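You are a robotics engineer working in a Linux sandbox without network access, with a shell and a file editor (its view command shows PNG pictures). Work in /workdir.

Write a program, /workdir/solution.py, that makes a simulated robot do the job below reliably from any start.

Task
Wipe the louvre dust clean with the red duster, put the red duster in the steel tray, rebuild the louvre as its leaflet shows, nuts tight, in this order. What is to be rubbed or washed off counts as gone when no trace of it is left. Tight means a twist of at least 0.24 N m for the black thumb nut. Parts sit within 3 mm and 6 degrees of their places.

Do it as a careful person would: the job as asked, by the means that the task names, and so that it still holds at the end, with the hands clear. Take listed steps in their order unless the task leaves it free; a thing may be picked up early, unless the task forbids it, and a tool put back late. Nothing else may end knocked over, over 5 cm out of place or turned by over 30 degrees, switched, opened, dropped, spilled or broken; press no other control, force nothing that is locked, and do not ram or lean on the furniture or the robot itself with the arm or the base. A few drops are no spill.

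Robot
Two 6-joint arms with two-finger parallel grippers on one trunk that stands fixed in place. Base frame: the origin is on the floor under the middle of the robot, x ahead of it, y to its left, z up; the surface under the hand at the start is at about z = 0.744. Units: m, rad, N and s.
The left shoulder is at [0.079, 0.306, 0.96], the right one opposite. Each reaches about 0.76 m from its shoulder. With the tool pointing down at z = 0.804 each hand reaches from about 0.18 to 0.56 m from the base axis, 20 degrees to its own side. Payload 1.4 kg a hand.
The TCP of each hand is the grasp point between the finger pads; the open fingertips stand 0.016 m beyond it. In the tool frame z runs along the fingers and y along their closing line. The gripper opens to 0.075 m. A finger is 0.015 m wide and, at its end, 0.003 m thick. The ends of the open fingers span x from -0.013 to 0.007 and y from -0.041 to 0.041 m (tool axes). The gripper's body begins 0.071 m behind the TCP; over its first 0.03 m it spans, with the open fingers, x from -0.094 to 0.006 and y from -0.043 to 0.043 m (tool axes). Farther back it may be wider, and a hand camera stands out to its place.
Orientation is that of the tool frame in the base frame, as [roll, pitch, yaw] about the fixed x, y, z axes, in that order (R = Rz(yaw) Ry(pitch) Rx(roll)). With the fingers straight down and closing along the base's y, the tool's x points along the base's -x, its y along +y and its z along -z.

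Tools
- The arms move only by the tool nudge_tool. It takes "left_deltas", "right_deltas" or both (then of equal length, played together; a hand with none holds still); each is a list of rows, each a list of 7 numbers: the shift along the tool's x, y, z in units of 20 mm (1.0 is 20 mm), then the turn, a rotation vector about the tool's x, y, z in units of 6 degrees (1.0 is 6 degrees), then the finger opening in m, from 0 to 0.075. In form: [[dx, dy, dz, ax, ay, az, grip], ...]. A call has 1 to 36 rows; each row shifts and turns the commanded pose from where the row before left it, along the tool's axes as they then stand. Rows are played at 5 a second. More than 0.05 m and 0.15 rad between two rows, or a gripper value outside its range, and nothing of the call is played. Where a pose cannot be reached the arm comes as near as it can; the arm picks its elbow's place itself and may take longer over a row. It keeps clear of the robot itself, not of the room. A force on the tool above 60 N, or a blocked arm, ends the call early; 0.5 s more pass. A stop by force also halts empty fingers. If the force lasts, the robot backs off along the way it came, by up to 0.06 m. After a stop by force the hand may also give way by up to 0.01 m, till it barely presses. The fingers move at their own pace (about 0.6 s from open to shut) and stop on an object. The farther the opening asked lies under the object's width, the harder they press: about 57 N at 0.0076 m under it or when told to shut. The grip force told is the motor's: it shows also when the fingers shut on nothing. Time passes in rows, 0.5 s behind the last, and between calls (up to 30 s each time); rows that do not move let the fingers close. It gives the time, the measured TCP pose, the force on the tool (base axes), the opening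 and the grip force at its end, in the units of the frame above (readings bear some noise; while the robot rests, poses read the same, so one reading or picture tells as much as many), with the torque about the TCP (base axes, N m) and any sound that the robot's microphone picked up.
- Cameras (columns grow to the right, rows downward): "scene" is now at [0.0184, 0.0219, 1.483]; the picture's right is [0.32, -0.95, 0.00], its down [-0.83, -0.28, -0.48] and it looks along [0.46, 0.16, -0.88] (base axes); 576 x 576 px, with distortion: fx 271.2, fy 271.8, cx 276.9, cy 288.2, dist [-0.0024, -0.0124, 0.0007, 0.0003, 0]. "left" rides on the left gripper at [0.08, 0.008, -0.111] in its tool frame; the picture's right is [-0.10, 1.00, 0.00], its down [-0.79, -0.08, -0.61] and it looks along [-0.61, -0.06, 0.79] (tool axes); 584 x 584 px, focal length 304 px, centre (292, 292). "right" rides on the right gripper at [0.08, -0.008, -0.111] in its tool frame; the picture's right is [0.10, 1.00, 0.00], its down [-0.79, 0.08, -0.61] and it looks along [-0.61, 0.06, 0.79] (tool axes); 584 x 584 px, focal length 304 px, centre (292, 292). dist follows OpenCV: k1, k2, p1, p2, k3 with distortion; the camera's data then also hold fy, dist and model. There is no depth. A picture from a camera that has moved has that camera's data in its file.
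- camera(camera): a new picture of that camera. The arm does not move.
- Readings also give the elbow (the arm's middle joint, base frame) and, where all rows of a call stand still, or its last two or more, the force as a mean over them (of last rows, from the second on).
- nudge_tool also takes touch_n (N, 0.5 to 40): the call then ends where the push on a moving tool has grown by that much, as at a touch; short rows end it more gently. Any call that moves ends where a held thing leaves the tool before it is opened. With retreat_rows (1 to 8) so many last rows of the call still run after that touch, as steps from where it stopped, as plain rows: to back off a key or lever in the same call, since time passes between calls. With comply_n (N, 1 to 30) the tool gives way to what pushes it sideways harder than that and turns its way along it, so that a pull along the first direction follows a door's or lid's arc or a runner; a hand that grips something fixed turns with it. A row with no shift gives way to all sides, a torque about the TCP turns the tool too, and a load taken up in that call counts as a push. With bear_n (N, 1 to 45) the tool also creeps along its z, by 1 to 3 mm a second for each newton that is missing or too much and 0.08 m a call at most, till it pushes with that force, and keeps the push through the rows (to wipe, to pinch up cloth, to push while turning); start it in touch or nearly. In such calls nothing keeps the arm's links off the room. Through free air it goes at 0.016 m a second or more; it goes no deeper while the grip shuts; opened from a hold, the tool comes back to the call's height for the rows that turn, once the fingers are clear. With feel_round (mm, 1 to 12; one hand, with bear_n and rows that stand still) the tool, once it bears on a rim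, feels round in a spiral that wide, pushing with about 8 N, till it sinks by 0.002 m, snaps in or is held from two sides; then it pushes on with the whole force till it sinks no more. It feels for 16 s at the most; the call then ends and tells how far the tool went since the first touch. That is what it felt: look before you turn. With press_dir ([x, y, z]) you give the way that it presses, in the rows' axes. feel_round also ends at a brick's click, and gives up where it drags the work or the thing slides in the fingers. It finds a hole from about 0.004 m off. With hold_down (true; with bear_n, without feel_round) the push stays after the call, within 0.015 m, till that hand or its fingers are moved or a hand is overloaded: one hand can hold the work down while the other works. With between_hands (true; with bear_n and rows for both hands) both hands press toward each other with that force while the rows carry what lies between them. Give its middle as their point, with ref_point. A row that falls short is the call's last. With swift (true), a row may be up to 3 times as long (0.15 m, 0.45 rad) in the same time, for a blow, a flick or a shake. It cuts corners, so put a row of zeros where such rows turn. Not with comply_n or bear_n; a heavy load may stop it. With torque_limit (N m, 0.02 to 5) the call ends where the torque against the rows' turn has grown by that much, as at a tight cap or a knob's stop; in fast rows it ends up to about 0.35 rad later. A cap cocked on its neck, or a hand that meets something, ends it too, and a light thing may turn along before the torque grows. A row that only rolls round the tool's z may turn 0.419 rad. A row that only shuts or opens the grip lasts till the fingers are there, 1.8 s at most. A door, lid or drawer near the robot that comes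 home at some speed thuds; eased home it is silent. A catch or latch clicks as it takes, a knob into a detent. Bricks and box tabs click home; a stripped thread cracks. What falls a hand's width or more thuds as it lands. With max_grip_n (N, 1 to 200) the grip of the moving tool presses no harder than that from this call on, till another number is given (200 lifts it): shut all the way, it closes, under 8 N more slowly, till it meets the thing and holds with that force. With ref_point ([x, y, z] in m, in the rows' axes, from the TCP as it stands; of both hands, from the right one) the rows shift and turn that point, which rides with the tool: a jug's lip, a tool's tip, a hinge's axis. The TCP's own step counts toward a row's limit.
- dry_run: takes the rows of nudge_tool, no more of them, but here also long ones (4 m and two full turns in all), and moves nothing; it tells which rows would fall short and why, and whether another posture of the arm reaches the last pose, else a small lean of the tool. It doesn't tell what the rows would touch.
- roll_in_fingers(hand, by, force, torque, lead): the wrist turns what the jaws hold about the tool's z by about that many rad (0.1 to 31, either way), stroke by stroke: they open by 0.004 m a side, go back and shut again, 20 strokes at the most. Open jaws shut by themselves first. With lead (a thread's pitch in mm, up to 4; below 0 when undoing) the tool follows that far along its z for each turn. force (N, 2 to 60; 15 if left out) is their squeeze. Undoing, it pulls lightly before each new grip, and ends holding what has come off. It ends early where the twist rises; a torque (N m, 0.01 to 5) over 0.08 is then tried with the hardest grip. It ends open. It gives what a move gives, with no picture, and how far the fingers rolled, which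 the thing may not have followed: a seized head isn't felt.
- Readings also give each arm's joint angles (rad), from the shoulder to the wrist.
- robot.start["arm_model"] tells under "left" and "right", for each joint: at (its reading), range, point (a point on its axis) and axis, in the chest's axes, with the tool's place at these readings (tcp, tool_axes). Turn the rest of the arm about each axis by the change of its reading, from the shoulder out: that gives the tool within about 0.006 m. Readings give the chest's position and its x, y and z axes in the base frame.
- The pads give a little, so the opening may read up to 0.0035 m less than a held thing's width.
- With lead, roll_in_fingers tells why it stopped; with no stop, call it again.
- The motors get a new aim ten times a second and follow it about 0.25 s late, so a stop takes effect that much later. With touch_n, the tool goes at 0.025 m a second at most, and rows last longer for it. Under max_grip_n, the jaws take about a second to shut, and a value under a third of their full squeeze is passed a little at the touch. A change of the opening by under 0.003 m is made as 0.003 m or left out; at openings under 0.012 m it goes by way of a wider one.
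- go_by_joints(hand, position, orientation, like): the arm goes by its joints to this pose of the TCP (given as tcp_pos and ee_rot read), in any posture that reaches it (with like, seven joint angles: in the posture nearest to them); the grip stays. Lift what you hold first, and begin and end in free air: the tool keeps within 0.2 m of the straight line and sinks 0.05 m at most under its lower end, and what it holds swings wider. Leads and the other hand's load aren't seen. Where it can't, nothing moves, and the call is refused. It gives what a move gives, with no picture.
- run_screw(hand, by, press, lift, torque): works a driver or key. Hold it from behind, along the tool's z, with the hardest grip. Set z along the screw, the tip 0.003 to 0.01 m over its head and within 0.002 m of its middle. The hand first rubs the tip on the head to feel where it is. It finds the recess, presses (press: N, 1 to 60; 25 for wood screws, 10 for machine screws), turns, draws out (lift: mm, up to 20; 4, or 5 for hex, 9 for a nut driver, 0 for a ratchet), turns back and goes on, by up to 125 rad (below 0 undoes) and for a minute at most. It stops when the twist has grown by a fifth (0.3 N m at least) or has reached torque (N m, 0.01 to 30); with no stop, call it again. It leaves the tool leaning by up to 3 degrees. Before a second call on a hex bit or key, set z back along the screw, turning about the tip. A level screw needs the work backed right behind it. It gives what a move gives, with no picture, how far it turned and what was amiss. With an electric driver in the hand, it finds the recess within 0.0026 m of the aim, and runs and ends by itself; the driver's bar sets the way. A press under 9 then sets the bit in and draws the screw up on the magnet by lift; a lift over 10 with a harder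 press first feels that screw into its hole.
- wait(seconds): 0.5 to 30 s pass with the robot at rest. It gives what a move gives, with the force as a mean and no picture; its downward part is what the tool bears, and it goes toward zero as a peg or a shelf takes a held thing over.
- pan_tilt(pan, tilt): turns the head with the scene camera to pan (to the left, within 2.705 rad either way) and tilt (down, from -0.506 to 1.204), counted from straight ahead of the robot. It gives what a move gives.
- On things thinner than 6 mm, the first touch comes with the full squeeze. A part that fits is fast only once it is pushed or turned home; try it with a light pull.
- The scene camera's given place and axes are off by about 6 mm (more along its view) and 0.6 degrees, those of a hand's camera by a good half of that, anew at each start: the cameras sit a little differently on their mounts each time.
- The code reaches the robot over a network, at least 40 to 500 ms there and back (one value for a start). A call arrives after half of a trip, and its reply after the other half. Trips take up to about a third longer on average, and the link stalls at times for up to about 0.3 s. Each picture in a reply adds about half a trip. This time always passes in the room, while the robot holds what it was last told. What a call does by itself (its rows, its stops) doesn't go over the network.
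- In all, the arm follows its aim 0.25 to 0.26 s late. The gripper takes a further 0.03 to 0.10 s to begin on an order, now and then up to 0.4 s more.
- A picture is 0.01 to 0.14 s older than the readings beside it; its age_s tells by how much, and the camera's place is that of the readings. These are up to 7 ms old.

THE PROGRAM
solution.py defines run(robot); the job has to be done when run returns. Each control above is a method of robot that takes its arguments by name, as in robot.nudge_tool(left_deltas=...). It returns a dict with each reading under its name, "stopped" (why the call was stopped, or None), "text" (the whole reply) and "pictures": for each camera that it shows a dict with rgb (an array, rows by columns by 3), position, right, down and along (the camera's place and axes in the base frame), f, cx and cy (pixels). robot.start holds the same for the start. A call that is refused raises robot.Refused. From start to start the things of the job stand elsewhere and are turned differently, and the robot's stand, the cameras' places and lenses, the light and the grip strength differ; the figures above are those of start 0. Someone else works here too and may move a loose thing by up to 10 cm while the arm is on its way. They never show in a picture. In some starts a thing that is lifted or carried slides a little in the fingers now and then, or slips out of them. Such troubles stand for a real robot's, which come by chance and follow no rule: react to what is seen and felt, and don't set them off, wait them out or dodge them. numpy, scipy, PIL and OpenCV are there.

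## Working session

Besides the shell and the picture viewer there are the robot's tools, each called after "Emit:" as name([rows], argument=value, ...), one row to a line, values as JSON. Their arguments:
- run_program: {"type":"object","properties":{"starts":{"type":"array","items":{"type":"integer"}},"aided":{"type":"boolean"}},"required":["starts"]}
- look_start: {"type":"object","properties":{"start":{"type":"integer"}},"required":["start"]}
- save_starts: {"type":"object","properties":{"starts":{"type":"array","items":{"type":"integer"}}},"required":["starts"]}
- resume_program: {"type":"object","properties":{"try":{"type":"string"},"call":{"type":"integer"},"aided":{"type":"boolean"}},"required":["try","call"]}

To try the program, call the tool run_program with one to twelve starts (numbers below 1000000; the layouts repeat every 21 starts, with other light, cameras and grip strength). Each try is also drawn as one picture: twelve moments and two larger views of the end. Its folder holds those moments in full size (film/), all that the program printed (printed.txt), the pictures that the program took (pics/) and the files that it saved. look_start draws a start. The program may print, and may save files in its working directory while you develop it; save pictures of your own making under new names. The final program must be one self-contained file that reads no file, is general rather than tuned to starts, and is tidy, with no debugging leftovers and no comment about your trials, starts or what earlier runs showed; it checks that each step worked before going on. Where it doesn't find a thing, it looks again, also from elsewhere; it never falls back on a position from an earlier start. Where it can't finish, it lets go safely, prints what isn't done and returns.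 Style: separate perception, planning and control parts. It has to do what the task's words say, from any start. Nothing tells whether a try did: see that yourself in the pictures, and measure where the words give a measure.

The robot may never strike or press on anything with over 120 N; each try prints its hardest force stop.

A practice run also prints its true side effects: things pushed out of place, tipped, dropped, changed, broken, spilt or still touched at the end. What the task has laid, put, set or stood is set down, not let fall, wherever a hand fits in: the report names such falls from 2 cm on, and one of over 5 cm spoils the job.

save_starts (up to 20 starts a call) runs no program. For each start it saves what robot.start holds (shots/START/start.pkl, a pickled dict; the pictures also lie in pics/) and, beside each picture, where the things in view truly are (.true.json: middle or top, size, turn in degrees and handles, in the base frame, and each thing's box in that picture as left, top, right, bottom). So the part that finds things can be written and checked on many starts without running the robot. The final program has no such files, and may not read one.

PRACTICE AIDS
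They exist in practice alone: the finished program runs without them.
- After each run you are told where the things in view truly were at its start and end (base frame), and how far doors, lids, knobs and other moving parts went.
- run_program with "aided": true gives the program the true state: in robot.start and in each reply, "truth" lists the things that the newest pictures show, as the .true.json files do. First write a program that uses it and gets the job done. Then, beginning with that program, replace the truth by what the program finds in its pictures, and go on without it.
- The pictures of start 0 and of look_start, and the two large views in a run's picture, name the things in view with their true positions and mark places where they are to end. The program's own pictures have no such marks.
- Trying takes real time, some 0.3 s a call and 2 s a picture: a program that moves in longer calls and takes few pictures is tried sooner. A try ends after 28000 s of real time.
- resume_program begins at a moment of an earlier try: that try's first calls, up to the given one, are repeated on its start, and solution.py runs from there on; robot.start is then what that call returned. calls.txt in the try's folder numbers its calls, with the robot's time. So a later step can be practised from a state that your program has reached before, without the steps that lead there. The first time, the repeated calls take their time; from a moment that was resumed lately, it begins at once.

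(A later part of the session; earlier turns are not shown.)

Emit:
run_program(starts=[13])

```text
start 13: the program ran to its end; ended at 225 s after 180 calls; force stops 0; side effects: none; picture: runs/006_start13/film.png
truly, at the start (base frame, m): red duster middle [0.49, -0.432, 0.762], its own corners [[0.479, -0.394, 0.741], [0.42, -0.403, 0.746], [0.492, -0.489, 0.746], [0.521, -0.402, 0.748]], 22% lying open; louvre dust middle [0.479, -0.126, 0.777], turned -99.0 degrees; washed vane middle [0.343, 0.228, 0.761], turned -96.0 degrees; washed vane middle [0.34, 0.202, 0.761], turned -96.0 degrees; washed vane middle [0.337, 0.176, 0.761], turned -96.0 degrees; washed vane middle [0.334, 0.151, 0.761], turned -96.0 degrees; washed vane middle [0.331, 0.125, 0.761], turned -96.0 degrees; washed vane middle [0.26, -0.325, 0.761], turned -101.0 degrees; washed vane middle [0.255, -0.35, 0.761], turned -101.0 degrees; washed vane middle [0.251, -0.376, 0.761], turned -101.0 degrees; washed vane middle [0.246, -0.401, 0.761], turned -101.0 degrees; tie bar middle [0.561, -0.162, 0.749], turned -99.0 degrees; trim strip middle [0.456, 0.33, 0.756], turned -5.0 degrees; trim strip middle [0.451, 0.27, 0.756], turned -5.0 degrees; black thumb nut middle [0.537, 0.423, 0.747], turned -156.0 degrees; black thumb nut middle [0.554, 0.126, 0.747], turned 164.0 degrees
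truly, at the end (base frame, m): red duster middle [0.49, -0.432, 0.762], its own corners [[0.479, -0.394, 0.741], [0.42, -0.403, 0.746], [0.492, -0.489, 0.746], [0.521, -0.402, 0.748]], 22% lying open; louvre dust middle [0.479, -0.126, 0.777], turned -99.0 degrees; steel tray top [0.308, -0.564, 0.745], turned -80.0 degrees; washed vane middle [0.343, 0.228, 0.761], turned -96.0 degrees; washed vane middle [0.34, 0.202, 0.761], turned -96.0 degrees; washed vane middle [0.337, 0.176, 0.761], turned -96.0 degrees; washed vane middle [0.334, 0.151, 0.761], turned -96.0 degrees; washed vane middle [0.331, 0.125, 0.761], turned -96.0 degrees; washed vane middle [0.26, -0.325, 0.761], turned -101.0 degrees; washed vane middle [0.255, -0.35, 0.761], turned -101.0 degrees; washed vane middle [0.251, -0.376, 0.761], turned -101.0 degrees; washed vane middle [0.246, -0.401, 0.761], turned -101.0 degrees; tie bar middle [0.561, -0.162, 0.749], turned -99.0 degrees; trim strip middle [0.456, 0.33, 0.756], turned -5.0 degrees; trim strip middle [0.451, 0.27, 0.756], turned -5.0 degrees; black thumb nut middle [0.537, 0.423, 0.747], turned -156.0 degrees
```

```bash
cd /workdir/dev; python3 - <<'E'
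from kin import *
from snaps import *
np.set_printoptions(precision=1,suppress=True,linewidth=200)
L=pickle.load(open('../runs/006_start13/log.pkl','rb'));ims=[];h='left'
l=[x for x in L if x['tag']=='stair']
qc=np.array([ik(h,x['p'],x['R']) for x in l]);q=np.array([np.delete(x['r'][h+'_joint angles'],2) for x in l])
for j in range(6):
    o=scatter((qc[:60,j]-qc[:,j].mean())*1000,(q[:60,j]-qc[:,j].mean())*1000,35,35,400,400)
    o2=scatter((qc[60:,j]-qc[:,j].mean())*1000+0.5,(q[60:,j]-qc[:,j].mean())*1000,35,35,400,400)[...,::-1]
    ims.append(np.minimum(o,o2))
sheet(ims,'a',3)
for t in('pre','dith0','dith1','dith2'):
    l=[x for x in L if x['tag']==t]
    e=np.array([ik(h,x['p'],x['R'])-np.delete(x['r'][h+'_joint angles'],2) for x in l])*1000;ep=np.array([x['p']-x['r'][h+'_tcp_pos'] for x in l])*1000
    print(t,e.mean(0),e.std(0),ep.mean(0),ep.std(0))
E
```

```text
pre [-1.5 -4.5  0.8  1.3 -2.6 -3.4] [ 2.9 12.2  7.4  5.   5.8  6. ] [-0.2  0.3  1.5] [2.5 1.3 3.9]
dith0 [-1.7 -2.1  0.5 -2.2 -2.  -2. ] [1.4 2.9 3.1 2.  1.8 2.4] [0.6 0.3 0.7] [0.6 0.5 0.5]
dith1 [-1.4 -3.3  2.4 -1.9 -0.9 -2. ] [1.9 1.  3.2 3.4 1.5 2.7] [0.1 0.3 0.7] [0.5 0.4 0.6]
dith2 [-1.4 -3.   2.1 -2.5 -1.5 -3.2] [1.7 3.6 2.4 2.3 1.  1.3] [0.2 0.2 0.6] [0.6 0.4 1. ]
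```

View /workdir/v/a.png

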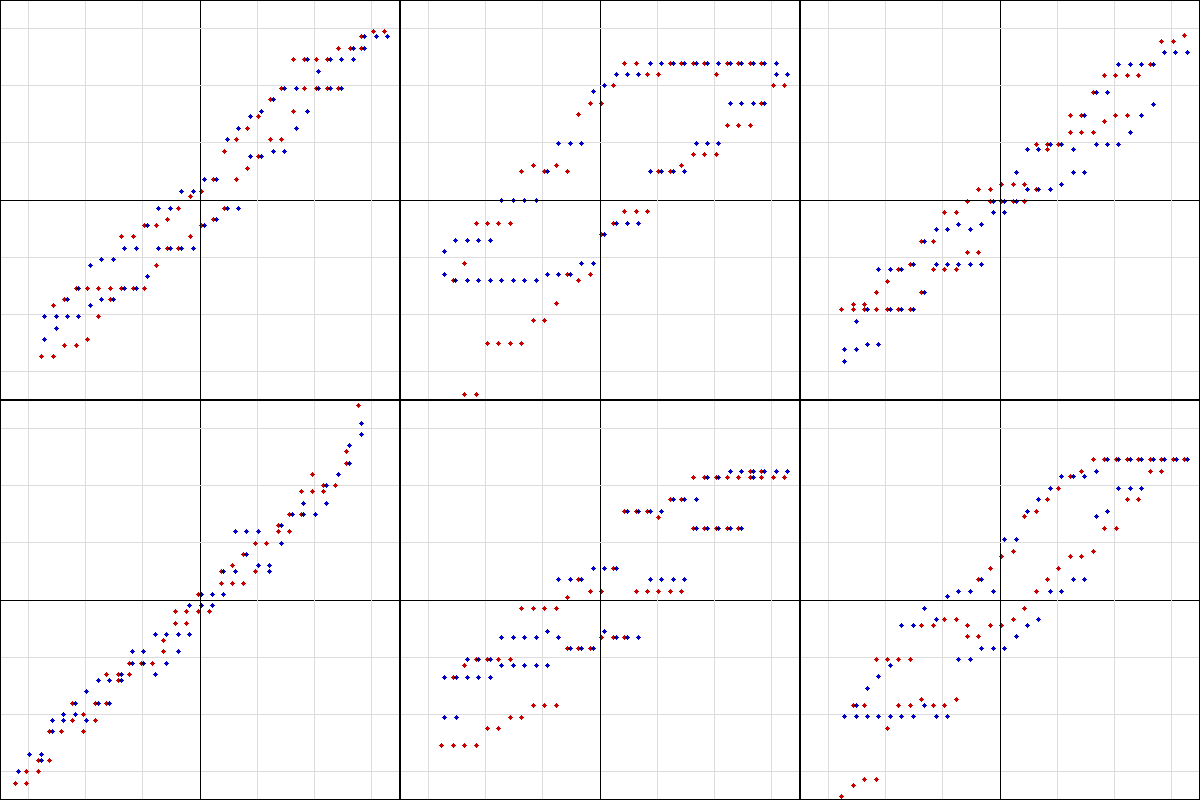

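```bash
cd /workdir
mkdir -p src; cat > src/10_geometry.py <<'E'
"""Wipes the cooler louvre, puts the duster in the tray and rebuilds the louvre as its leaflet shows.

All places are kept in the louvre's own axes: u away from the robot, v to its left and z up from the
top of the frame, with the origin in the middle of the opening. Poses are 4 x 4 matrices.
"""
import itertools

import cv2
import numpy as np
from scipy import ndimage
from scipy.spatial.transform import Rotation

# ======================================================================================================
# Geometry
# ======================================================================================================

DEG = np.pi / 180
UP = np.array([0.0, 0.0, 1.0])


def rot(vector):
    vector = np.asarray(vector, float)
    return Rotation.from_rotvec(vector.reshape(-1, 3)).as_matrix().reshape(vector.shape + (3,))


def rot_about(axis, angle):
    return rot(np.multiply.outer(angle, np.eye(3)[axis]))


def rotvec(matrix):
    return Rotation.from_matrix(matrix.reshape(-1, 3, 3)).as_rotvec().reshape(matrix.shape[:-1])


def pose(position=(0, 0, 0), rotation=np.eye(3)):
    position = np.asarray(position, float)
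    result = np.zeros(np.broadcast_shapes(position.shape[:-1], rotation.shape[:-2]) + (4, 4))
    result[..., :3, :3], result[..., :3, 3], result[..., 3, 3] = rotation, position, 1
    return result


def flat_pose(u, v, z, yaw=0.0):
    return pose(np.stack(np.broadcast_arrays(u, v, z), -1), rot_about(2, yaw))


def inv(T):
    back = np.swapaxes(T[..., :3, :3], -1, -2)
    return pose(-(back @ T[..., :3, 3:])[..., 0], back)


def apply(T, points):
    return np.asarray(points, float) @ np.swapaxes(T[..., :3, :3], -1, -2) + T[..., None, :3, 3]


def place_of(T):
    return T[..., :3, 3]


def yaw_of(T):
    return np.arctan2(T[..., 1, 0], T[..., 0, 0])


def shifted(T, shift):
    return pose(shift) @ T


def raised(T, height):
    return shifted(T, np.multiply.outer(height, UP))


def twist(vector):
    """The pose of a small motion given as rotation vector and shift."""
    return pose(vector[..., 3:], rot(vector[..., :3]))


def untwist(T):
    return np.concatenate([rotvec(T[..., :3, :3]), place_of(T)], -1)


def blend(A, B, shares):
    turn = rotvec(A[:3, :3].T @ B[:3, :3])
    return pose(place_of(A) + np.outer(shares, place_of(B) - place_of(A)), A[:3, :3] @ rot(np.outer(shares, turn)))


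def grid(*ranges):
    return [axis.ravel() for axis in np.meshgrid(*ranges, indexing="ij")]


def span(limit, step):
    count = int(round(limit / step))
    return np.arange(-count, count + 1) * step


def norm(vectors):
    return np.linalg.norm(vectors, axis=-1)


def wrap(angle, period=2 * np.pi):
    return (angle + period / 2) % period - period / 2


def tool_axes(yaw, tilt=0.0, roll=0.0):
    """Fingers down and the camera looking along yaw; tilt swings the fingertips that way, roll aside."""
    return rot_about(2, yaw) @ rot_about(0, roll) @ rot_about(1, -np.asarray(tilt)) @ np.diag([-1.0, 1.0, -1.0])


class Kinematics:
    """One arm's joints, in the base frame. Every method takes whole arrays of poses or joint angles."""

    LOW = np.array([-2.583, -1.536, 0.035, -1.536, 0.035, -2.059])
    HIGH = np.array([3.019, 2.059, 3.054, 1.536, 3.107, 2.059])
    ZERO = np.array([0, 0, np.pi / 2, 0, np.pi / 2, 0])
    ZERO_TOOL = np.array([[0.0, 0, 1], [0, 1, 0], [-1, 0, 0]])
    SHOULDER, UPPER, FORE, WRIST = 0.02, 0.264, (0.245, 0.06), 0.074
    TOOL_TO_WRIST = np.array([-0.044, 0, -0.1662])
    MASSES = (0, 1.4, 1.0, 0.45, 0.35, 0.7)
    STRAIGHT_ELBOW = 0.42

    def __init__(self, side):
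        self.side = side
        self.root = np.array([0.06, 0.3 * side, 0.96])
        links = [(0, 0, 0), (self.SHOULDER, 0, 0), (0, 0, self.UPPER), (self.FORE[0], 0, self.FORE[1]),
                 (self.WRIST, 0, 0), (0, 0, 0), -self.ZERO_TOOL @ self.TOOL_TO_WRIST]
        self.points = self.root + np.cumsum(links, 0)
        self.axes = np.array([[0, 0, -side], [0, 1, 0], [0, 1, 0], [0, 1, 0], [0, 0, side], [-side, 0, 0]], float)

    def chain(self, q):
        """The joints' points with the TCP as the last, their axes, and the tool's axes."""
        turn, point = np.eye(3), np.broadcast_to(self.root, q.shape[:-1] + (3,))
        points, axes = [point], []
        for j in range(6):
            turn = turn @ rot((q[..., j, None] - self.ZERO[j]) * self.axes[j])
            axes.append(turn @ self.axes[j])
            points.append(points[-1] + turn @ (self.points[j + 1] - self.points[j]))
        return np.stack(points, -2), np.stack(axes, -2), turn @ self.ZERO_TOOL

    def forward(self, q):
        points, _, axes = self.chain(q)
        return pose(points[..., 6, :], axes)

    def inverse(self, T):
        """Joint angles; beyond reach the elbow reads as if it were bent backward."""
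        wrist = place_of(T) + T[..., :3, :3] @ self.TOOL_TO_WRIST - self.root
        swing = np.arctan2(wrist[..., 1], wrist[..., 0])
        R = rot_about(2, -swing) @ T[..., :3, :3] @ self.ZERO_TOOL.T
        pitch = np.arctan2(-R[..., 2, 0], R[..., 0, 0])
        aside = np.arcsin(np.clip(R[..., 1, 0], -1, 1))
        roll = np.arctan2(-R[..., 1, 2], R[..., 1, 1])
        out = norm(wrist[..., :2]) - self.SHOULDER - self.WRIST * np.cos(pitch)
        up = wrist[..., 2] + self.WRIST * np.sin(pitch)
        a, b, d = self.UPPER, np.hypot(*self.FORE), np.hypot(out, up)
        shoulder = np.arctan2(out, up) - np.arccos(np.clip((a * a + d * d - b * b) / (2 * a * d), -1, 1))
        bend = np.pi - np.arccos(np.clip((a * a + b * b - d * d) / (2 * a * b), -1, 1))
        elbow = bend + np.arctan2(self.FORE[1], self.FORE[0]) - 10 * np.maximum(d - a - b, 0)
        return np.stack([-self.side * swing, shoulder, elbow, pitch - shoulder - elbow + np.pi / 2,
                         np.pi / 2 + self.side * aside, -self.side * roll], -1)

    def slack(self, q):
        """The angle left to the nearest joint limit or to a straight elbow."""
        return np.minimum(np.minimum(q - self.LOW, self.HIGH - q).min(-1), q[..., 2] - self.STRAIGHT_ELBOW)

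    def weight_torques(self, q):
        points, axes, tool = self.chain(q)
        middles = (points[..., :-1, :] + points[..., 1:, :]) / 2
        torques = np.zeros(q.shape)
        for j in range(6):
            lever = np.einsum("k,...kj->...j", self.MASSES[j:], middles[..., j:, :] - points[..., j:j + 1, :])
            torques[..., j] = (np.cross(lever, -9.81 * UP) * axes[..., j, :]).sum(-1)
        return torques
E
cat > dev/e5.py <<'E'
import pickle
def run(robot):
    K={'left':Kinematics(1),'right':Kinematics(-1)};last=[robot.start];n=[0]
    rd=lambda h:pose(last[0][h+'_tcp_pos'],Rotation.from_euler('xyz',last[0][h+'_ee_rot']).as_matrix())
    cmd={h:rd(h) for h in K};snaps=[]
    truth={}
    def note(r):
        for t in r.get('truth',[]): truth[(t['name'],tuple(np.round(t.get('centre') or t['top'],2)))]=t
    note(robot.start)
    def go(h,T):
        k=K[h];q0,q1=k.inverse(cmd[h]),k.inverse(T)
        for m in range(1,80):
            P=k.forward(q0+np.outer(np.arange(m+1)/m,q1-q0));d=untwist(inv(P[:-1])@P[1:])
            if norm(d[:,:3]).max()<0.14 and norm(d[:,3:]).max()<0.045: break
        rows=np.c_[d[:,3:]/0.02,d[:,:3]/(6*DEG),np.full(m,0.075)].tolist()
        for i in range(0,m,36): last[0]=robot.nudge_tool(**{h+'_deltas':rows[i:i+36]})
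        if last[0]['stopped']: print(h,last[0]['stopped'])
        cmd[h]=T
    def snap(c,name):
        r=robot.camera(camera=c);note(r);snaps.append(dict(pic=r['pictures'][c],read={k:v for k,v in last[0].items() if k not in('pictures','truth')},cam=c,name=name))
    def park(h):
        s=K[h].side;a=s*95*DEG;go(h,pose(K[h].root+[0.25*np.cos(a),0.25*np.sin(a),0.03],tool_axes(a,5*DEG)))
    for h in K: snaps.append(dict(pic=robot.start['pictures'][h],read={k:v for k,v in last[0].items() if k not in('pictures','truth')},cam=h,name='start'))
    for h in K: park(h)
    snap('scene','scene0')
    d=[t for t in truth.values() if t['name']=='louvre dust'][0];F=flat_pose(*d['centre'],(d['yaw']+90)*DEG)@pose([-0.135,0,0]);c=place_of(F)
    pan=np.arctan2(c[1],c[0]+0.05)
    for i,p in enumerate((0,0.5,-0.5)):
        robot.pan_tilt(pan=float(pan+p),tilt=1.0);snap('scene',f'scene{i+1}')
    def view(h,pt,dist,yaw=None,ytol=30,minz=0.05,wt=1):
        y,t,dd,row=grid(span(100,10)*DEG,np.arange(0,46,5)*DEG,dist*np.array([1,1.2,1.5,1.8]),np.array([14,22,30])*DEG)
        rel=pt-K[h].root;y=y+np.arctan2(rel[1],rel[0]);R=tool_axes(y,t);ray=(R@np.stack([-np.sin(row),0*row,np.cos(row)],-1)[...,None])[...,0]
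        T=pose(pt-ray*dd[:,None]-R@[0.08,0,-0.111],R);cost=wt*(t+row)+2*dd/dist+abs(wrap(y-(np.arctan2(rel[1],rel[0]) if yaw is None else yaw)))*30/ytol
        ok=(K[h].slack(K[h].inverse(T))>0.1)&(T[:,2,3]>c[2]+minz)&(apply(inv(F),place_of(T))[:,0]<0.25)&(norm(place_of(T)[:,:2]-K[h].root[:2])>0.15)&(T[:,0,3]>0.15)
        if not ok.any(): return None
        return T[np.where(ok,cost,99).argmin()]
    W=lambda u,v,z=0:apply(F,[[u,v,z]])[0];fy=yaw_of(F)
    for h in K:
        todo=[('cal',W(0.02,0),0.32,None)]+[('cal',W(u,v),dd,fy+y*DEG) for u,v,dd,y in((0.02,0,0.2,0),(0.02,0.08,0.22,60),(0.02,-0.08,0.22,-60),(0.1,0.03,0.2,-25),(-0.03,-0.03,0.2,25))]
        P=lambda name:[np.array(t.get('centre') or t['top']) for t in truth.values() if t['name']==name]
        va=np.array(P('washed vane'));sv=apply(inv(F),va)[:,1]
        things=[('rackL',va[sv>0].mean(0),0.22,fy),('rackL',va[sv>0].mean(0)+F[:3,0]*-0.03,0.17,fy),('rackR',va[sv<0].mean(0),0.22,fy),('rackR',va[sv<0].mean(0)+F[:3,0]*-0.03,0.17,fy)]
        things+=[('strips',np.mean(P('trim strip'),0),0.3,None),('bar',P('tie bar')[0],0.22,None),('bar',P('tie bar')[0],0.22,fy-K[h].side*80*DEG),('duster',P('red duster')[0],0.24,None),('tray',(P('steel tray') or [W(0,-0.45)])[0],0.26,None),('dust',W(0.135,0),0.2,fy),('nuts',W(0.22,0.3),0.3,None)]
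        for th in things:
            if norm(th[1][:2]-K[h].root[:2])==min(norm(th[1][:2]-k.root[:2]) for k in K.values()): todo.append(th)
        go(h,pose(K[h].root+[0.28,0,0.02],tool_axes(0,10*DEG)))
        for name,pt,dd,y in todo:
            T=view(h,pt,dd,y)
            if T is None: print('none',h,name);continue
            go(h,T);snap(h,name)
        go(h,pose(K[h].root+[0.28,0,0.02],tool_axes(0,10*DEG)));park(h)
    for s in snaps: s['pic']=dict(s['pic'],rgb=None)
    pickle.dump(dict(snaps=snaps,truth=list(truth.values()),start={k:v for k,v in robot.start.items() if k!='pictures'}),open('data.pkl','wb'))
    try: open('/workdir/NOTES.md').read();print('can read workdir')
    except Exception as e: print(e)
E
python3 - <<'E'
import sys;sys.path.insert(0,'dev');import kin
exec(open('src/10_geometry.py').read())
for s,h in((1,'left'),(-1,'right')):
    k=Kinematics(s);q=np.array([[0.3,0.4,1.2,1.0,1.3,0.7],[-0.5,0.1,1.8,0.5,1.9,-1.2]])
    print(abs(k.inverse(k.forward(q))-q).max(),abs(place_of(k.forward(q))[1]-kin.fk(h,q[1])[0]).max(),k.weight_torques(q[0]).round(2))
E
cat src/10_geometry.py dev/e5.py > solution.py
```

```text
1.9984014443252818e-15 7.373937155397137e-05 [ 0.    8.71  5.49  0.65  0.21 -0.08]
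1.9984014443252818e-15 7.373937155397137e-05 [ 0.    8.71  5.49  0.65  0.21 -0.08]
```

Emit:
run_program(starts=[4,5], aided=true)

```text
start 4: the program ran to its end; ended at 70 s after 61 calls; force stops 0; side effects: none; picture: runs/007_start4/film.png
truly, at the start (base frame, m): red duster middle [0.557, -0.413, 0.752], its own corners [[0.574, -0.342, 0.751], [0.588, -0.407, 0.742], [0.666, -0.46, 0.744], [0.535, -0.357, 0.752]], 34% lying open; louvre dust middle [0.581, -0.15, 0.778], turned -101.0 degrees; steel tray top [0.362, -0.579, 0.745], turned -88.0 degrees; washed vane middle [0.489, 0.202, 0.762], turned -101.0 degrees; washed vane middle [0.484, 0.176, 0.762], turned -101.0 degrees; washed vane middle [0.479, 0.151, 0.762], turned -101.0 degrees; washed vane middle [0.474, 0.125, 0.762], turned -101.0 degrees; washed vane middle [0.469, 0.1, 0.762], turned -101.0 degrees; washed vane middle [0.361, -0.34, 0.762], turned -107.0 degrees; washed vane middle [0.354, -0.365, 0.762], turned -107.0 degrees; washed vane middle [0.347, -0.39, 0.762], turned -107.0 degrees; washed vane middle [0.339, -0.415, 0.762], turned -107.0 degrees; tie bar middle [0.644, -0.225, 0.749], turned -87.0 degrees; trim strip middle [0.61, 0.288, 0.756], turned -11.0 degrees; trim strip middle [0.598, 0.23, 0.756], turned -11.0 degrees; black thumb nut middle [0.379, 0.069, 0.748], turned 94.0 degrees
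truly, at the end (base frame, m): red duster middle [0.557, -0.413, 0.752], its own corners [[0.574, -0.342, 0.751], [0.588, -0.407, 0.742], [0.666, -0.46, 0.744], [0.535, -0.357, 0.752]], 34% lying open; louvre dust middle [0.581, -0.15, 0.778], turned -101.0 degrees; steel tray top [0.362, -0.579, 0.745], turned -88.0 degrees; washed vane middle [0.489, 0.202, 0.762], turned -101.0 degrees; washed vane middle [0.484, 0.176, 0.762], turned -101.0 degrees; washed vane middle [0.479, 0.151, 0.762], turned -101.0 degrees; washed vane middle [0.474, 0.125, 0.762], turned -101.0 degrees; washed vane middle [0.469, 0.1, 0.762], turned -101.0 degrees; washed vane middle [0.361, -0.34, 0.762], turned -107.0 degrees; washed vane middle [0.354, -0.365, 0.762], turned -107.0 degrees; washed vane middle [0.347, -0.39, 0.762], turned -107.0 degrees; washed vane middle [0.339, -0.415, 0.762], turned -107.0 degrees; tie bar middle [0.644, -0.225, 0.749], turned -87.0 degrees; trim strip middle [0.61, 0.288, 0.756], turned -11.0 degrees; trim strip middle [0.598, 0.23, 0.756], turned -11.0 degrees; black thumb nut middle [0.379, 0.069, 0.748], turned 94.0 degrees
left stopped in row 7 (left hand): the arm was blocked; the commanded pose is now the measured one
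can read workdir

start 5: the program ran to its end; ended at 82 s after 61 calls; force stops 0; side effects: none; picture: runs/007_start5/film.png
truly, at the start (base frame, m): red duster middle [0.548, 0.13, 0.76], its own corners [[0.467, 0.152, 0.758], [0.519, 0.087, 0.748], [0.565, 0.037, 0.758], [0.633, 0.162, 0.751]], 43% lying open; louvre dust middle [0.443, 0.412, 0.784], turned -76.0 degrees; steel tray top [0.415, -0.033, 0.751], turned -86.0 degrees; washed vane middle [0.236, 0.689, 0.768], turned -77.0 degrees; washed vane middle [0.242, 0.663, 0.768], turned -77.0 degrees; washed vane middle [0.248, 0.638, 0.768], turned -77.0 degrees; washed vane middle [0.253, 0.613, 0.768], turned -77.0 degrees; washed vane middle [0.259, 0.587, 0.768], turned -77.0 degrees; washed vane middle [0.363, 0.174, 0.768], turned -68.0 degrees; washed vane middle [0.372, 0.15, 0.768], turned -68.0 degrees; washed vane middle [0.382, 0.126, 0.768], turned -68.0 degrees; washed vane middle [0.392, 0.102, 0.768], turned -68.0 degrees; tie bar middle [0.581, 0.385, 0.755], turned -78.0 degrees; trim strip middle [0.246, 0.857, 0.762], turned 0.0 degrees; trim strip middle [0.246, 0.797, 0.762], turned 0.0 degrees; black thumb nut middle [0.406, 0.701, 0.753], turned -48.0 degrees
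truly, at the end (base frame, m): red duster middle [0.548, 0.13, 0.76], its own corners [[0.467, 0.152, 0.758], [0.519, 0.087, 0.748], [0.565, 0.037, 0.758], [0.633, 0.162, 0.751]], 43% lying open; louvre dust middle [0.443, 0.412, 0.784], turned -76.0 degrees; steel tray top [0.415, -0.033, 0.751], turned -86.0 degrees; washed vane middle [0.236, 0.689, 0.768], turned -77.0 degrees; washed vane middle [0.242, 0.663, 0.768], turned -77.0 degrees; washed vane middle [0.248, 0.638, 0.768], turned -77.0 degrees; washed vane middle [0.253, 0.613, 0.768], turned -77.0 degrees; washed vane middle [0.259, 0.587, 0.768], turned -77.0 degrees; washed vane middle [0.363, 0.174, 0.768], turned -68.0 degrees; washed vane middle [0.372, 0.15, 0.768], turned -68.0 degrees; washed vane middle [0.382, 0.126, 0.768], turned -68.0 degrees; washed vane middle [0.392, 0.102, 0.768], turned -68.0 degrees; tie bar middle [0.556, 0.481, 0.755], turned -78.0 degrees; trim strip middle [0.246, 0.857, 0.762], turned 0.0 degrees; trim strip middle [0.246, 0.797, 0.762], turned 0.0 degrees; black thumb nut middle [0.406, 0.701, 0.753], turned -48.0 degrees
can read workdir
```

```bash
cd /workdir; ls runs; ls runs/*start5/pics | grep png | tr '\n' ' '
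```

```text
002_start1
003_start0
004_start15
005_start0
006_start13
007_start4
007_start5
000_left.png 000_right.png 000_scene.png 004_scene.png 006_scene.png 008_scene.png 010_scene.png 013_left.png 016_left.png 018_left.png 021_left.png 023_left.png 025_left.png 028_left.png 030_left.png 032_left.png 035_left.png 037_left.png 040_left.png 042_left.png 045_left.png 047_left.png 049_left.png 056_right.png 059_right.png 061_right.png 063_right.png 065_right.png 068_right.png 070_right.png 
```

```bash
cd /workdir; cat runs/007_start4/calls.txt | tr '\n' ';' | cut -c1-1500; python3 - <<'E'
import pickle,numpy as np
np.set_printoptions(precision=3,suppress=True)
d=pickle.load(open('runs/007_start4/data.pkl','rb'))
for s in d['snaps']:
    if s['cam']=='left': print(s['name'],s['read']['left_tcp_pos'],s['read']['left_joint angles'],s['read']['stopped'])
E
python3 dev/mont.py v/a.png 3 1 0 runs/007_start4/pics/0{04,06,08}_scene.png runs/007_start5/pics/0{04,06,08}_scene.png
```

```text
1 1.9 s nudge_tool;2 5.0 s nudge_tool;3 5.2 s camera;4 6.5 s pan_tilt;5 6.7 s camera;6 8.3 s pan_tilt;7 8.4 s camera;8 10.4 s pan_tilt;9 10.6 s camera;10 13.7 s nudge_tool;11 16.0 s nudge_tool;12 16.2 s camera;13 17.1 s nudge_tool;14 17.3 s camera;15 19.1 s nudge_tool;16 19.3 s camera;17 22.6 s nudge_tool;18 22.8 s camera;19 24.6 s nudge_tool;20 24.8 s camera;21 26.3 s nudge_tool;22 26.5 s camera;23 28.1 s nudge_tool;24 28.2 s camera;25 29.2 s nudge_tool;26 29.4 s camera;27 30.4 s nudge_tool;28 30.5 s camera;29 31.8 s nudge_tool;30 31.9 s camera;31 33.3 s nudge_tool;32 34.2 s nudge_tool;33 37.3 s nudge_tool;34 38.4 s nudge_tool;35 38.5 s camera;36 39.5 s nudge_tool;37 39.7 s camera;38 42.3 s nudge_tool;39 42.4 s camera;40 46.2 s nudge_tool;41 46.4 s camera;42 48.1 s nudge_tool;43 48.3 s camera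;44 50.7 s nudge_tool;45 50.9 s camera;46 53.0 s nudge_tool;47 53.2 s camera;48 54.2 s nudge_tool;49 54.3 s camera;50 56.7 s nudge_tool;51 56.9 s camera;52 59.0 s nudge_tool;53 59.2 s camera;54 62.0 s nudge_tool;55 62.1 s camera;56 63.1 s nudge_tool;57 63.3 s camera;58 66.2 s nudge_tool;59 66.3 s camera;60 68.7 s nudge_tool;61 70.2 s nudge_tool;
start [0.2994, 0.4035, 0.9761] [-0.342, 0.11, 0.0, 1.724, 1.306, 1.585, -0.339] None
cal [0.002, -0.0906, 1.0117] [1.684, 0.295, 0.0, 1.365, 1.101, 1.518, 0.101] None
cal [0.0013, -0.0953, 1.0067] [1.688, 0.311, 0.0, 1.365, 1.084, 1.534, 0.133] None
cal [0.0621, -0.0856, 1.0171] [1.597, 0.33, 0.0, 1.283, 1.248, 1.796, 0.613] None
cal [-0.0313, -0.0959, 1.0128] [1.639, 0.335, 0.0, 1.351, 1.11, 1.028, -0.623] None
cal [0.0612, -0.1436, 0.9867] [1.484, 0.405, 0.0, 1.346, 0.935, 1.272, -0.283] None
cal [0.0077, -0.0986, 0.9883] [1.684, 0.307, 0.0, 1.44, 1.011, 1.585, 0.215] None
rackL [0.112, -0.1603, 0.9554] [1.477, 0.942, 0.0, 0.527, 1.527, 1.588, -0.134] None
rackL [0.1131, -0.1425, 0.93] [1.477, 0.937, 0.0, 0.653, 1.51, 1.599, -0.143] None
strips [0.1226, -0.1472, 0.9425] [1.457, 0.946, 0.0, 0.581, 1.538, 1.597, -0.161] None
nuts [0.0898, -0.1808, 0.9244] [1.522, 0.913, 0.0, 0.709, 1.319, 1.569, -0.155] NoneTraceback (most recent call last):
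  File "/workdir/dev/mont.py", line 7, in <module>
    f,*c=a.split(':'); im=Image.open(f).convert('RGB')
                          ~~~~~~~~~~^^^
    fp = builtins.open(filename, "rb")
FileNotFoundError: [Errno 2] No such file or directory: 'runs/007_start4/pics/004_scene.png'
```

View /workdir/v/a.png

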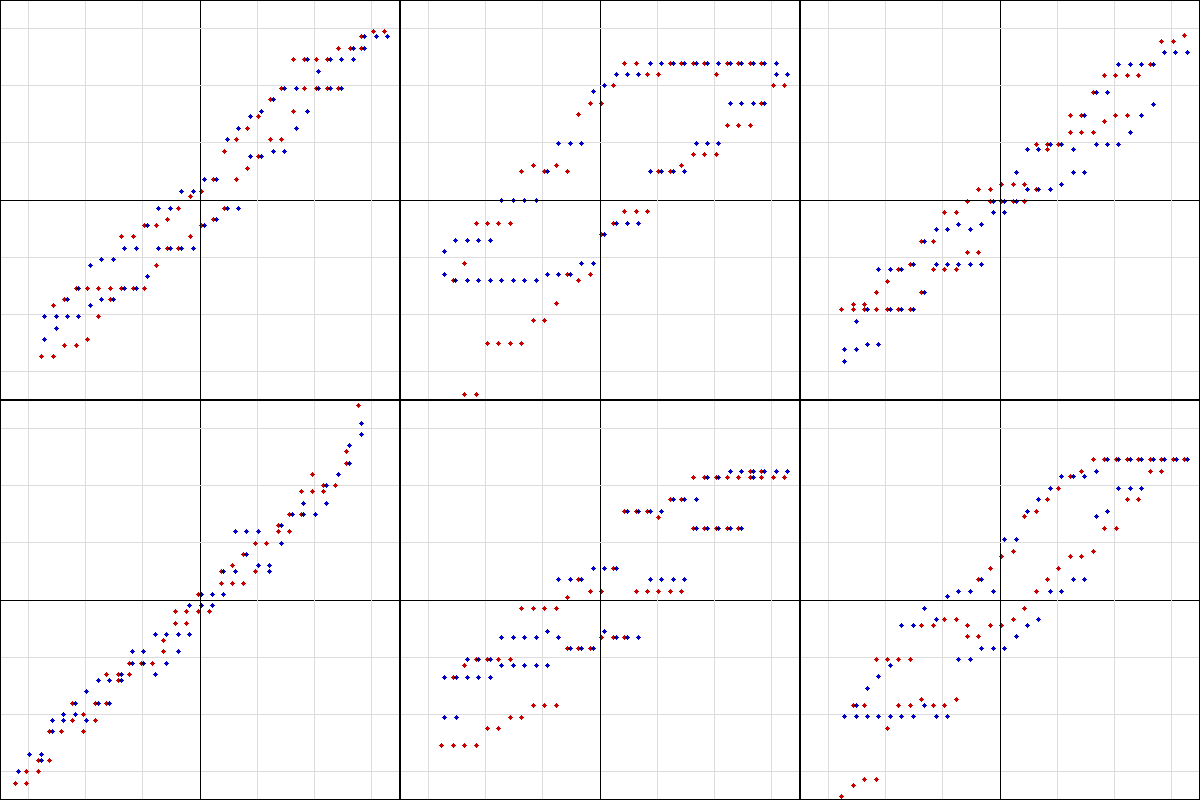

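```bash
cd /workdir; ls; ls dev src runs; cat src/10_geometry.py
```

```text
dev
pics
runs
shots
solution.py
src
start0
tl.py
v
dev:
ba0.pkl
ba0.py
ba1.pkl
ba1.py
base0.py
e1.py
e2.py
e3.py
e4.py
e5.py
fing.py
fing2.py
kfit.py
kfit2.py
kin.py
mont.py
rect.py
snaps.py

runs:
002_start1
003_start0
004_start15
005_start0
006_start13
007_start4
007_start5

src:
10_geometry.py
"""Wipes the cooler louvre, puts the duster in the tray and rebuilds the louvre as its leaflet shows.

All places are kept in the louvre's own axes: u away from the robot, v to its left and z up from the
top of the frame, with the origin in the middle of the opening. Poses are 4 x 4 matrices.
"""
import itertools

import cv2
import numpy as np
from scipy import ndimage
from scipy.spatial.transform import Rotation

# ======================================================================================================
# Geometry
# ======================================================================================================

DEG = np.pi / 180
UP = np.array([0.0, 0.0, 1.0])


def rot(vector):
    vector = np.asarray(vector, float)
    return Rotation.from_rotvec(vector.reshape(-1, 3)).as_matrix().reshape(vector.shape + (3,))


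def rot_about(axis, angle):
    return rot(np.multiply.outer(angle, np.eye(3)[axis]))


def rotvec(matrix):
    return Rotation.from_matrix(matrix.reshape(-1, 3, 3)).as_rotvec().reshape(matrix.shape[:-1])


def pose(position=(0, 0, 0), rotation=np.eye(3)):
    position = np.asarray(position, float)
    result = np.zeros(np.broadcast_shapes(position.shape[:-1], rotation.shape[:-2]) + (4, 4))
    result[..., :3, :3], result[..., :3, 3], result[..., 3, 3] = rotation, position, 1
    return result


def flat_pose(u, v, z, yaw=0.0):
    return pose(np.stack(np.broadcast_arrays(u, v, z), -1), rot_about(2, yaw))


def inv(T):
    back = np.swapaxes(T[..., :3, :3], -1, -2)
    return pose(-(back @ T[..., :3, 3:])[..., 0], back)


def apply(T, points):
    return np.asarray(points, float) @ np.swapaxes(T[..., :3, :3], -1, -2) + T[..., None, :3, 3]


def place_of(T):
    return T[..., :3, 3]


def yaw_of(T):
    return np.arctan2(T[..., 1, 0], T[..., 0, 0])


def shifted(T, shift):
    return pose(shift) @ T


def raised(T, height):
    return shifted(T, np.multiply.outer(height, UP))


def twist(vector):
    """The pose of a small motion given as rotation vector and shift."""
    return pose(vector[..., 3:], rot(vector[..., :3]))


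def untwist(T):
    return np.concatenate([rotvec(T[..., :3, :3]), place_of(T)], -1)


def blend(A, B, shares):
    turn = rotvec(A[:3, :3].T @ B[:3, :3])
    return pose(place_of(A) + np.outer(shares, place_of(B) - place_of(A)), A[:3, :3] @ rot(np.outer(shares, turn)))


def grid(*ranges):
    return [axis.ravel() for axis in np.meshgrid(*ranges, indexing="ij")]


def span(limit, step):
    count = int(round(limit / step))
    return np.arange(-count, count + 1) * step


def norm(vectors):
    return np.linalg.norm(vectors, axis=-1)


def wrap(angle, period=2 * np.pi):
    return (angle + period / 2) % period - period / 2


def tool_axes(yaw, tilt=0.0, roll=0.0):
    """Fingers down and the camera looking along yaw; tilt swings the fingertips that way, roll aside."""
    return rot_about(2, yaw) @ rot_about(0, roll) @ rot_about(1, -np.asarray(tilt)) @ np.diag([-1.0, 1.0, -1.0])


class Kinematics:
    """One arm's joints, in the base frame. Every method takes whole arrays of poses or joint angles."""

    LOW = np.array([-2.583, -1.536, 0.035, -1.536, 0.035, -2.059])
    HIGH = np.array([3.019, 2.059, 3.054, 1.536, 3.107, 2.059])
    ZERO = np.array([0, 0, np.pi / 2, 0, np.pi / 2, 0])
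    ZERO_TOOL = np.array([[0.0, 0, 1], [0, 1, 0], [-1, 0, 0]])
    SHOULDER, UPPER, FORE, WRIST = 0.02, 0.264, (0.245, 0.06), 0.074
    TOOL_TO_WRIST = np.array([-0.044, 0, -0.1662])
    MASSES = (0, 1.4, 1.0, 0.45, 0.35, 0.7)
    STRAIGHT_ELBOW = 0.42

    def __init__(self, side):
        self.side = side
        self.root = np.array([0.06, 0.3 * side, 0.96])
        links = [(0, 0, 0), (self.SHOULDER, 0, 0), (0, 0, self.UPPER), (self.FORE[0], 0, self.FORE[1]),
                 (self.WRIST, 0, 0), (0, 0, 0), -self.ZERO_TOOL @ self.TOOL_TO_WRIST]
        self.points = self.root + np.cumsum(links, 0)
        self.axes = np.array([[0, 0, -side], [0, 1, 0], [0, 1, 0], [0, 1, 0], [0, 0, side], [-side, 0, 0]], float)

    def chain(self, q):
        """The joints' points with the TCP as the last, their axes, and the tool's axes."""
        turn, point = np.eye(3), np.broadcast_to(self.root, q.shape[:-1] + (3,))
        points, axes = [point], []
        for j in range(6):
            turn = turn @ rot((q[..., j, None] - self.ZERO[j]) * self.axes[j])
            axes.append(turn @ self.axes[j])
            points.append(points[-1] + turn @ (self.points[j + 1] - self.points[j]))
        return np.stack(points, -2), np.stack(axes, -2), turn @ self.ZERO_TOOL

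    def forward(self, q):
        points, _, axes = self.chain(q)
        return pose(points[..., 6, :], axes)

    def inverse(self, T):
        """Joint angles; beyond reach the elbow reads as if it were bent backward."""
        wrist = place_of(T) + T[..., :3, :3] @ self.TOOL_TO_WRIST - self.root
        swing = np.arctan2(wrist[..., 1], wrist[..., 0])
        R = rot_about(2, -swing) @ T[..., :3, :3] @ self.ZERO_TOOL.T
        pitch = np.arctan2(-R[..., 2, 0], R[..., 0, 0])
        aside = np.arcsin(np.clip(R[..., 1, 0], -1, 1))
        roll = np.arctan2(-R[..., 1, 2], R[..., 1, 1])
        out = norm(wrist[..., :2]) - self.SHOULDER - self.WRIST * np.cos(pitch)
        up = wrist[..., 2] + self.WRIST * np.sin(pitch)
        a, b, d = self.UPPER, np.hypot(*self.FORE), np.hypot(out, up)
        shoulder = np.arctan2(out, up) - np.arccos(np.clip((a * a + d * d - b * b) / (2 * a * d), -1, 1))
        bend = np.pi - np.arccos(np.clip((a * a + b * b - d * d) / (2 * a * b), -1, 1))
        elbow = bend + np.arctan2(self.FORE[1], self.FORE[0]) - 10 * np.maximum(d - a - b, 0)
        return np.stack([-self.side * swing, shoulder, elbow, pitch - shoulder - elbow + np.pi / 2,
                         np.pi / 2 + self.side * aside, -self.side * roll], -1)

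    def slack(self, q):
        """The angle left to the nearest joint limit or to a straight elbow."""
        return np.minimum(np.minimum(q - self.LOW, self.HIGH - q).min(-1), q[..., 2] - self.STRAIGHT_ELBOW)

    def weight_torques(self, q):
        points, axes, tool = self.chain(q)
        middles = (points[..., :-1, :] + points[..., 1:, :]) / 2
        torques = np.zeros(q.shape)
        for j in range(6):
            lever = np.einsum("k,...kj->...j", self.MASSES[j:], middles[..., j:, :] - points[..., j:j + 1, :])
            torques[..., j] = (np.cross(lever, -9.81 * UP) * axes[..., j, :]).sum(-1)
        return torques
```

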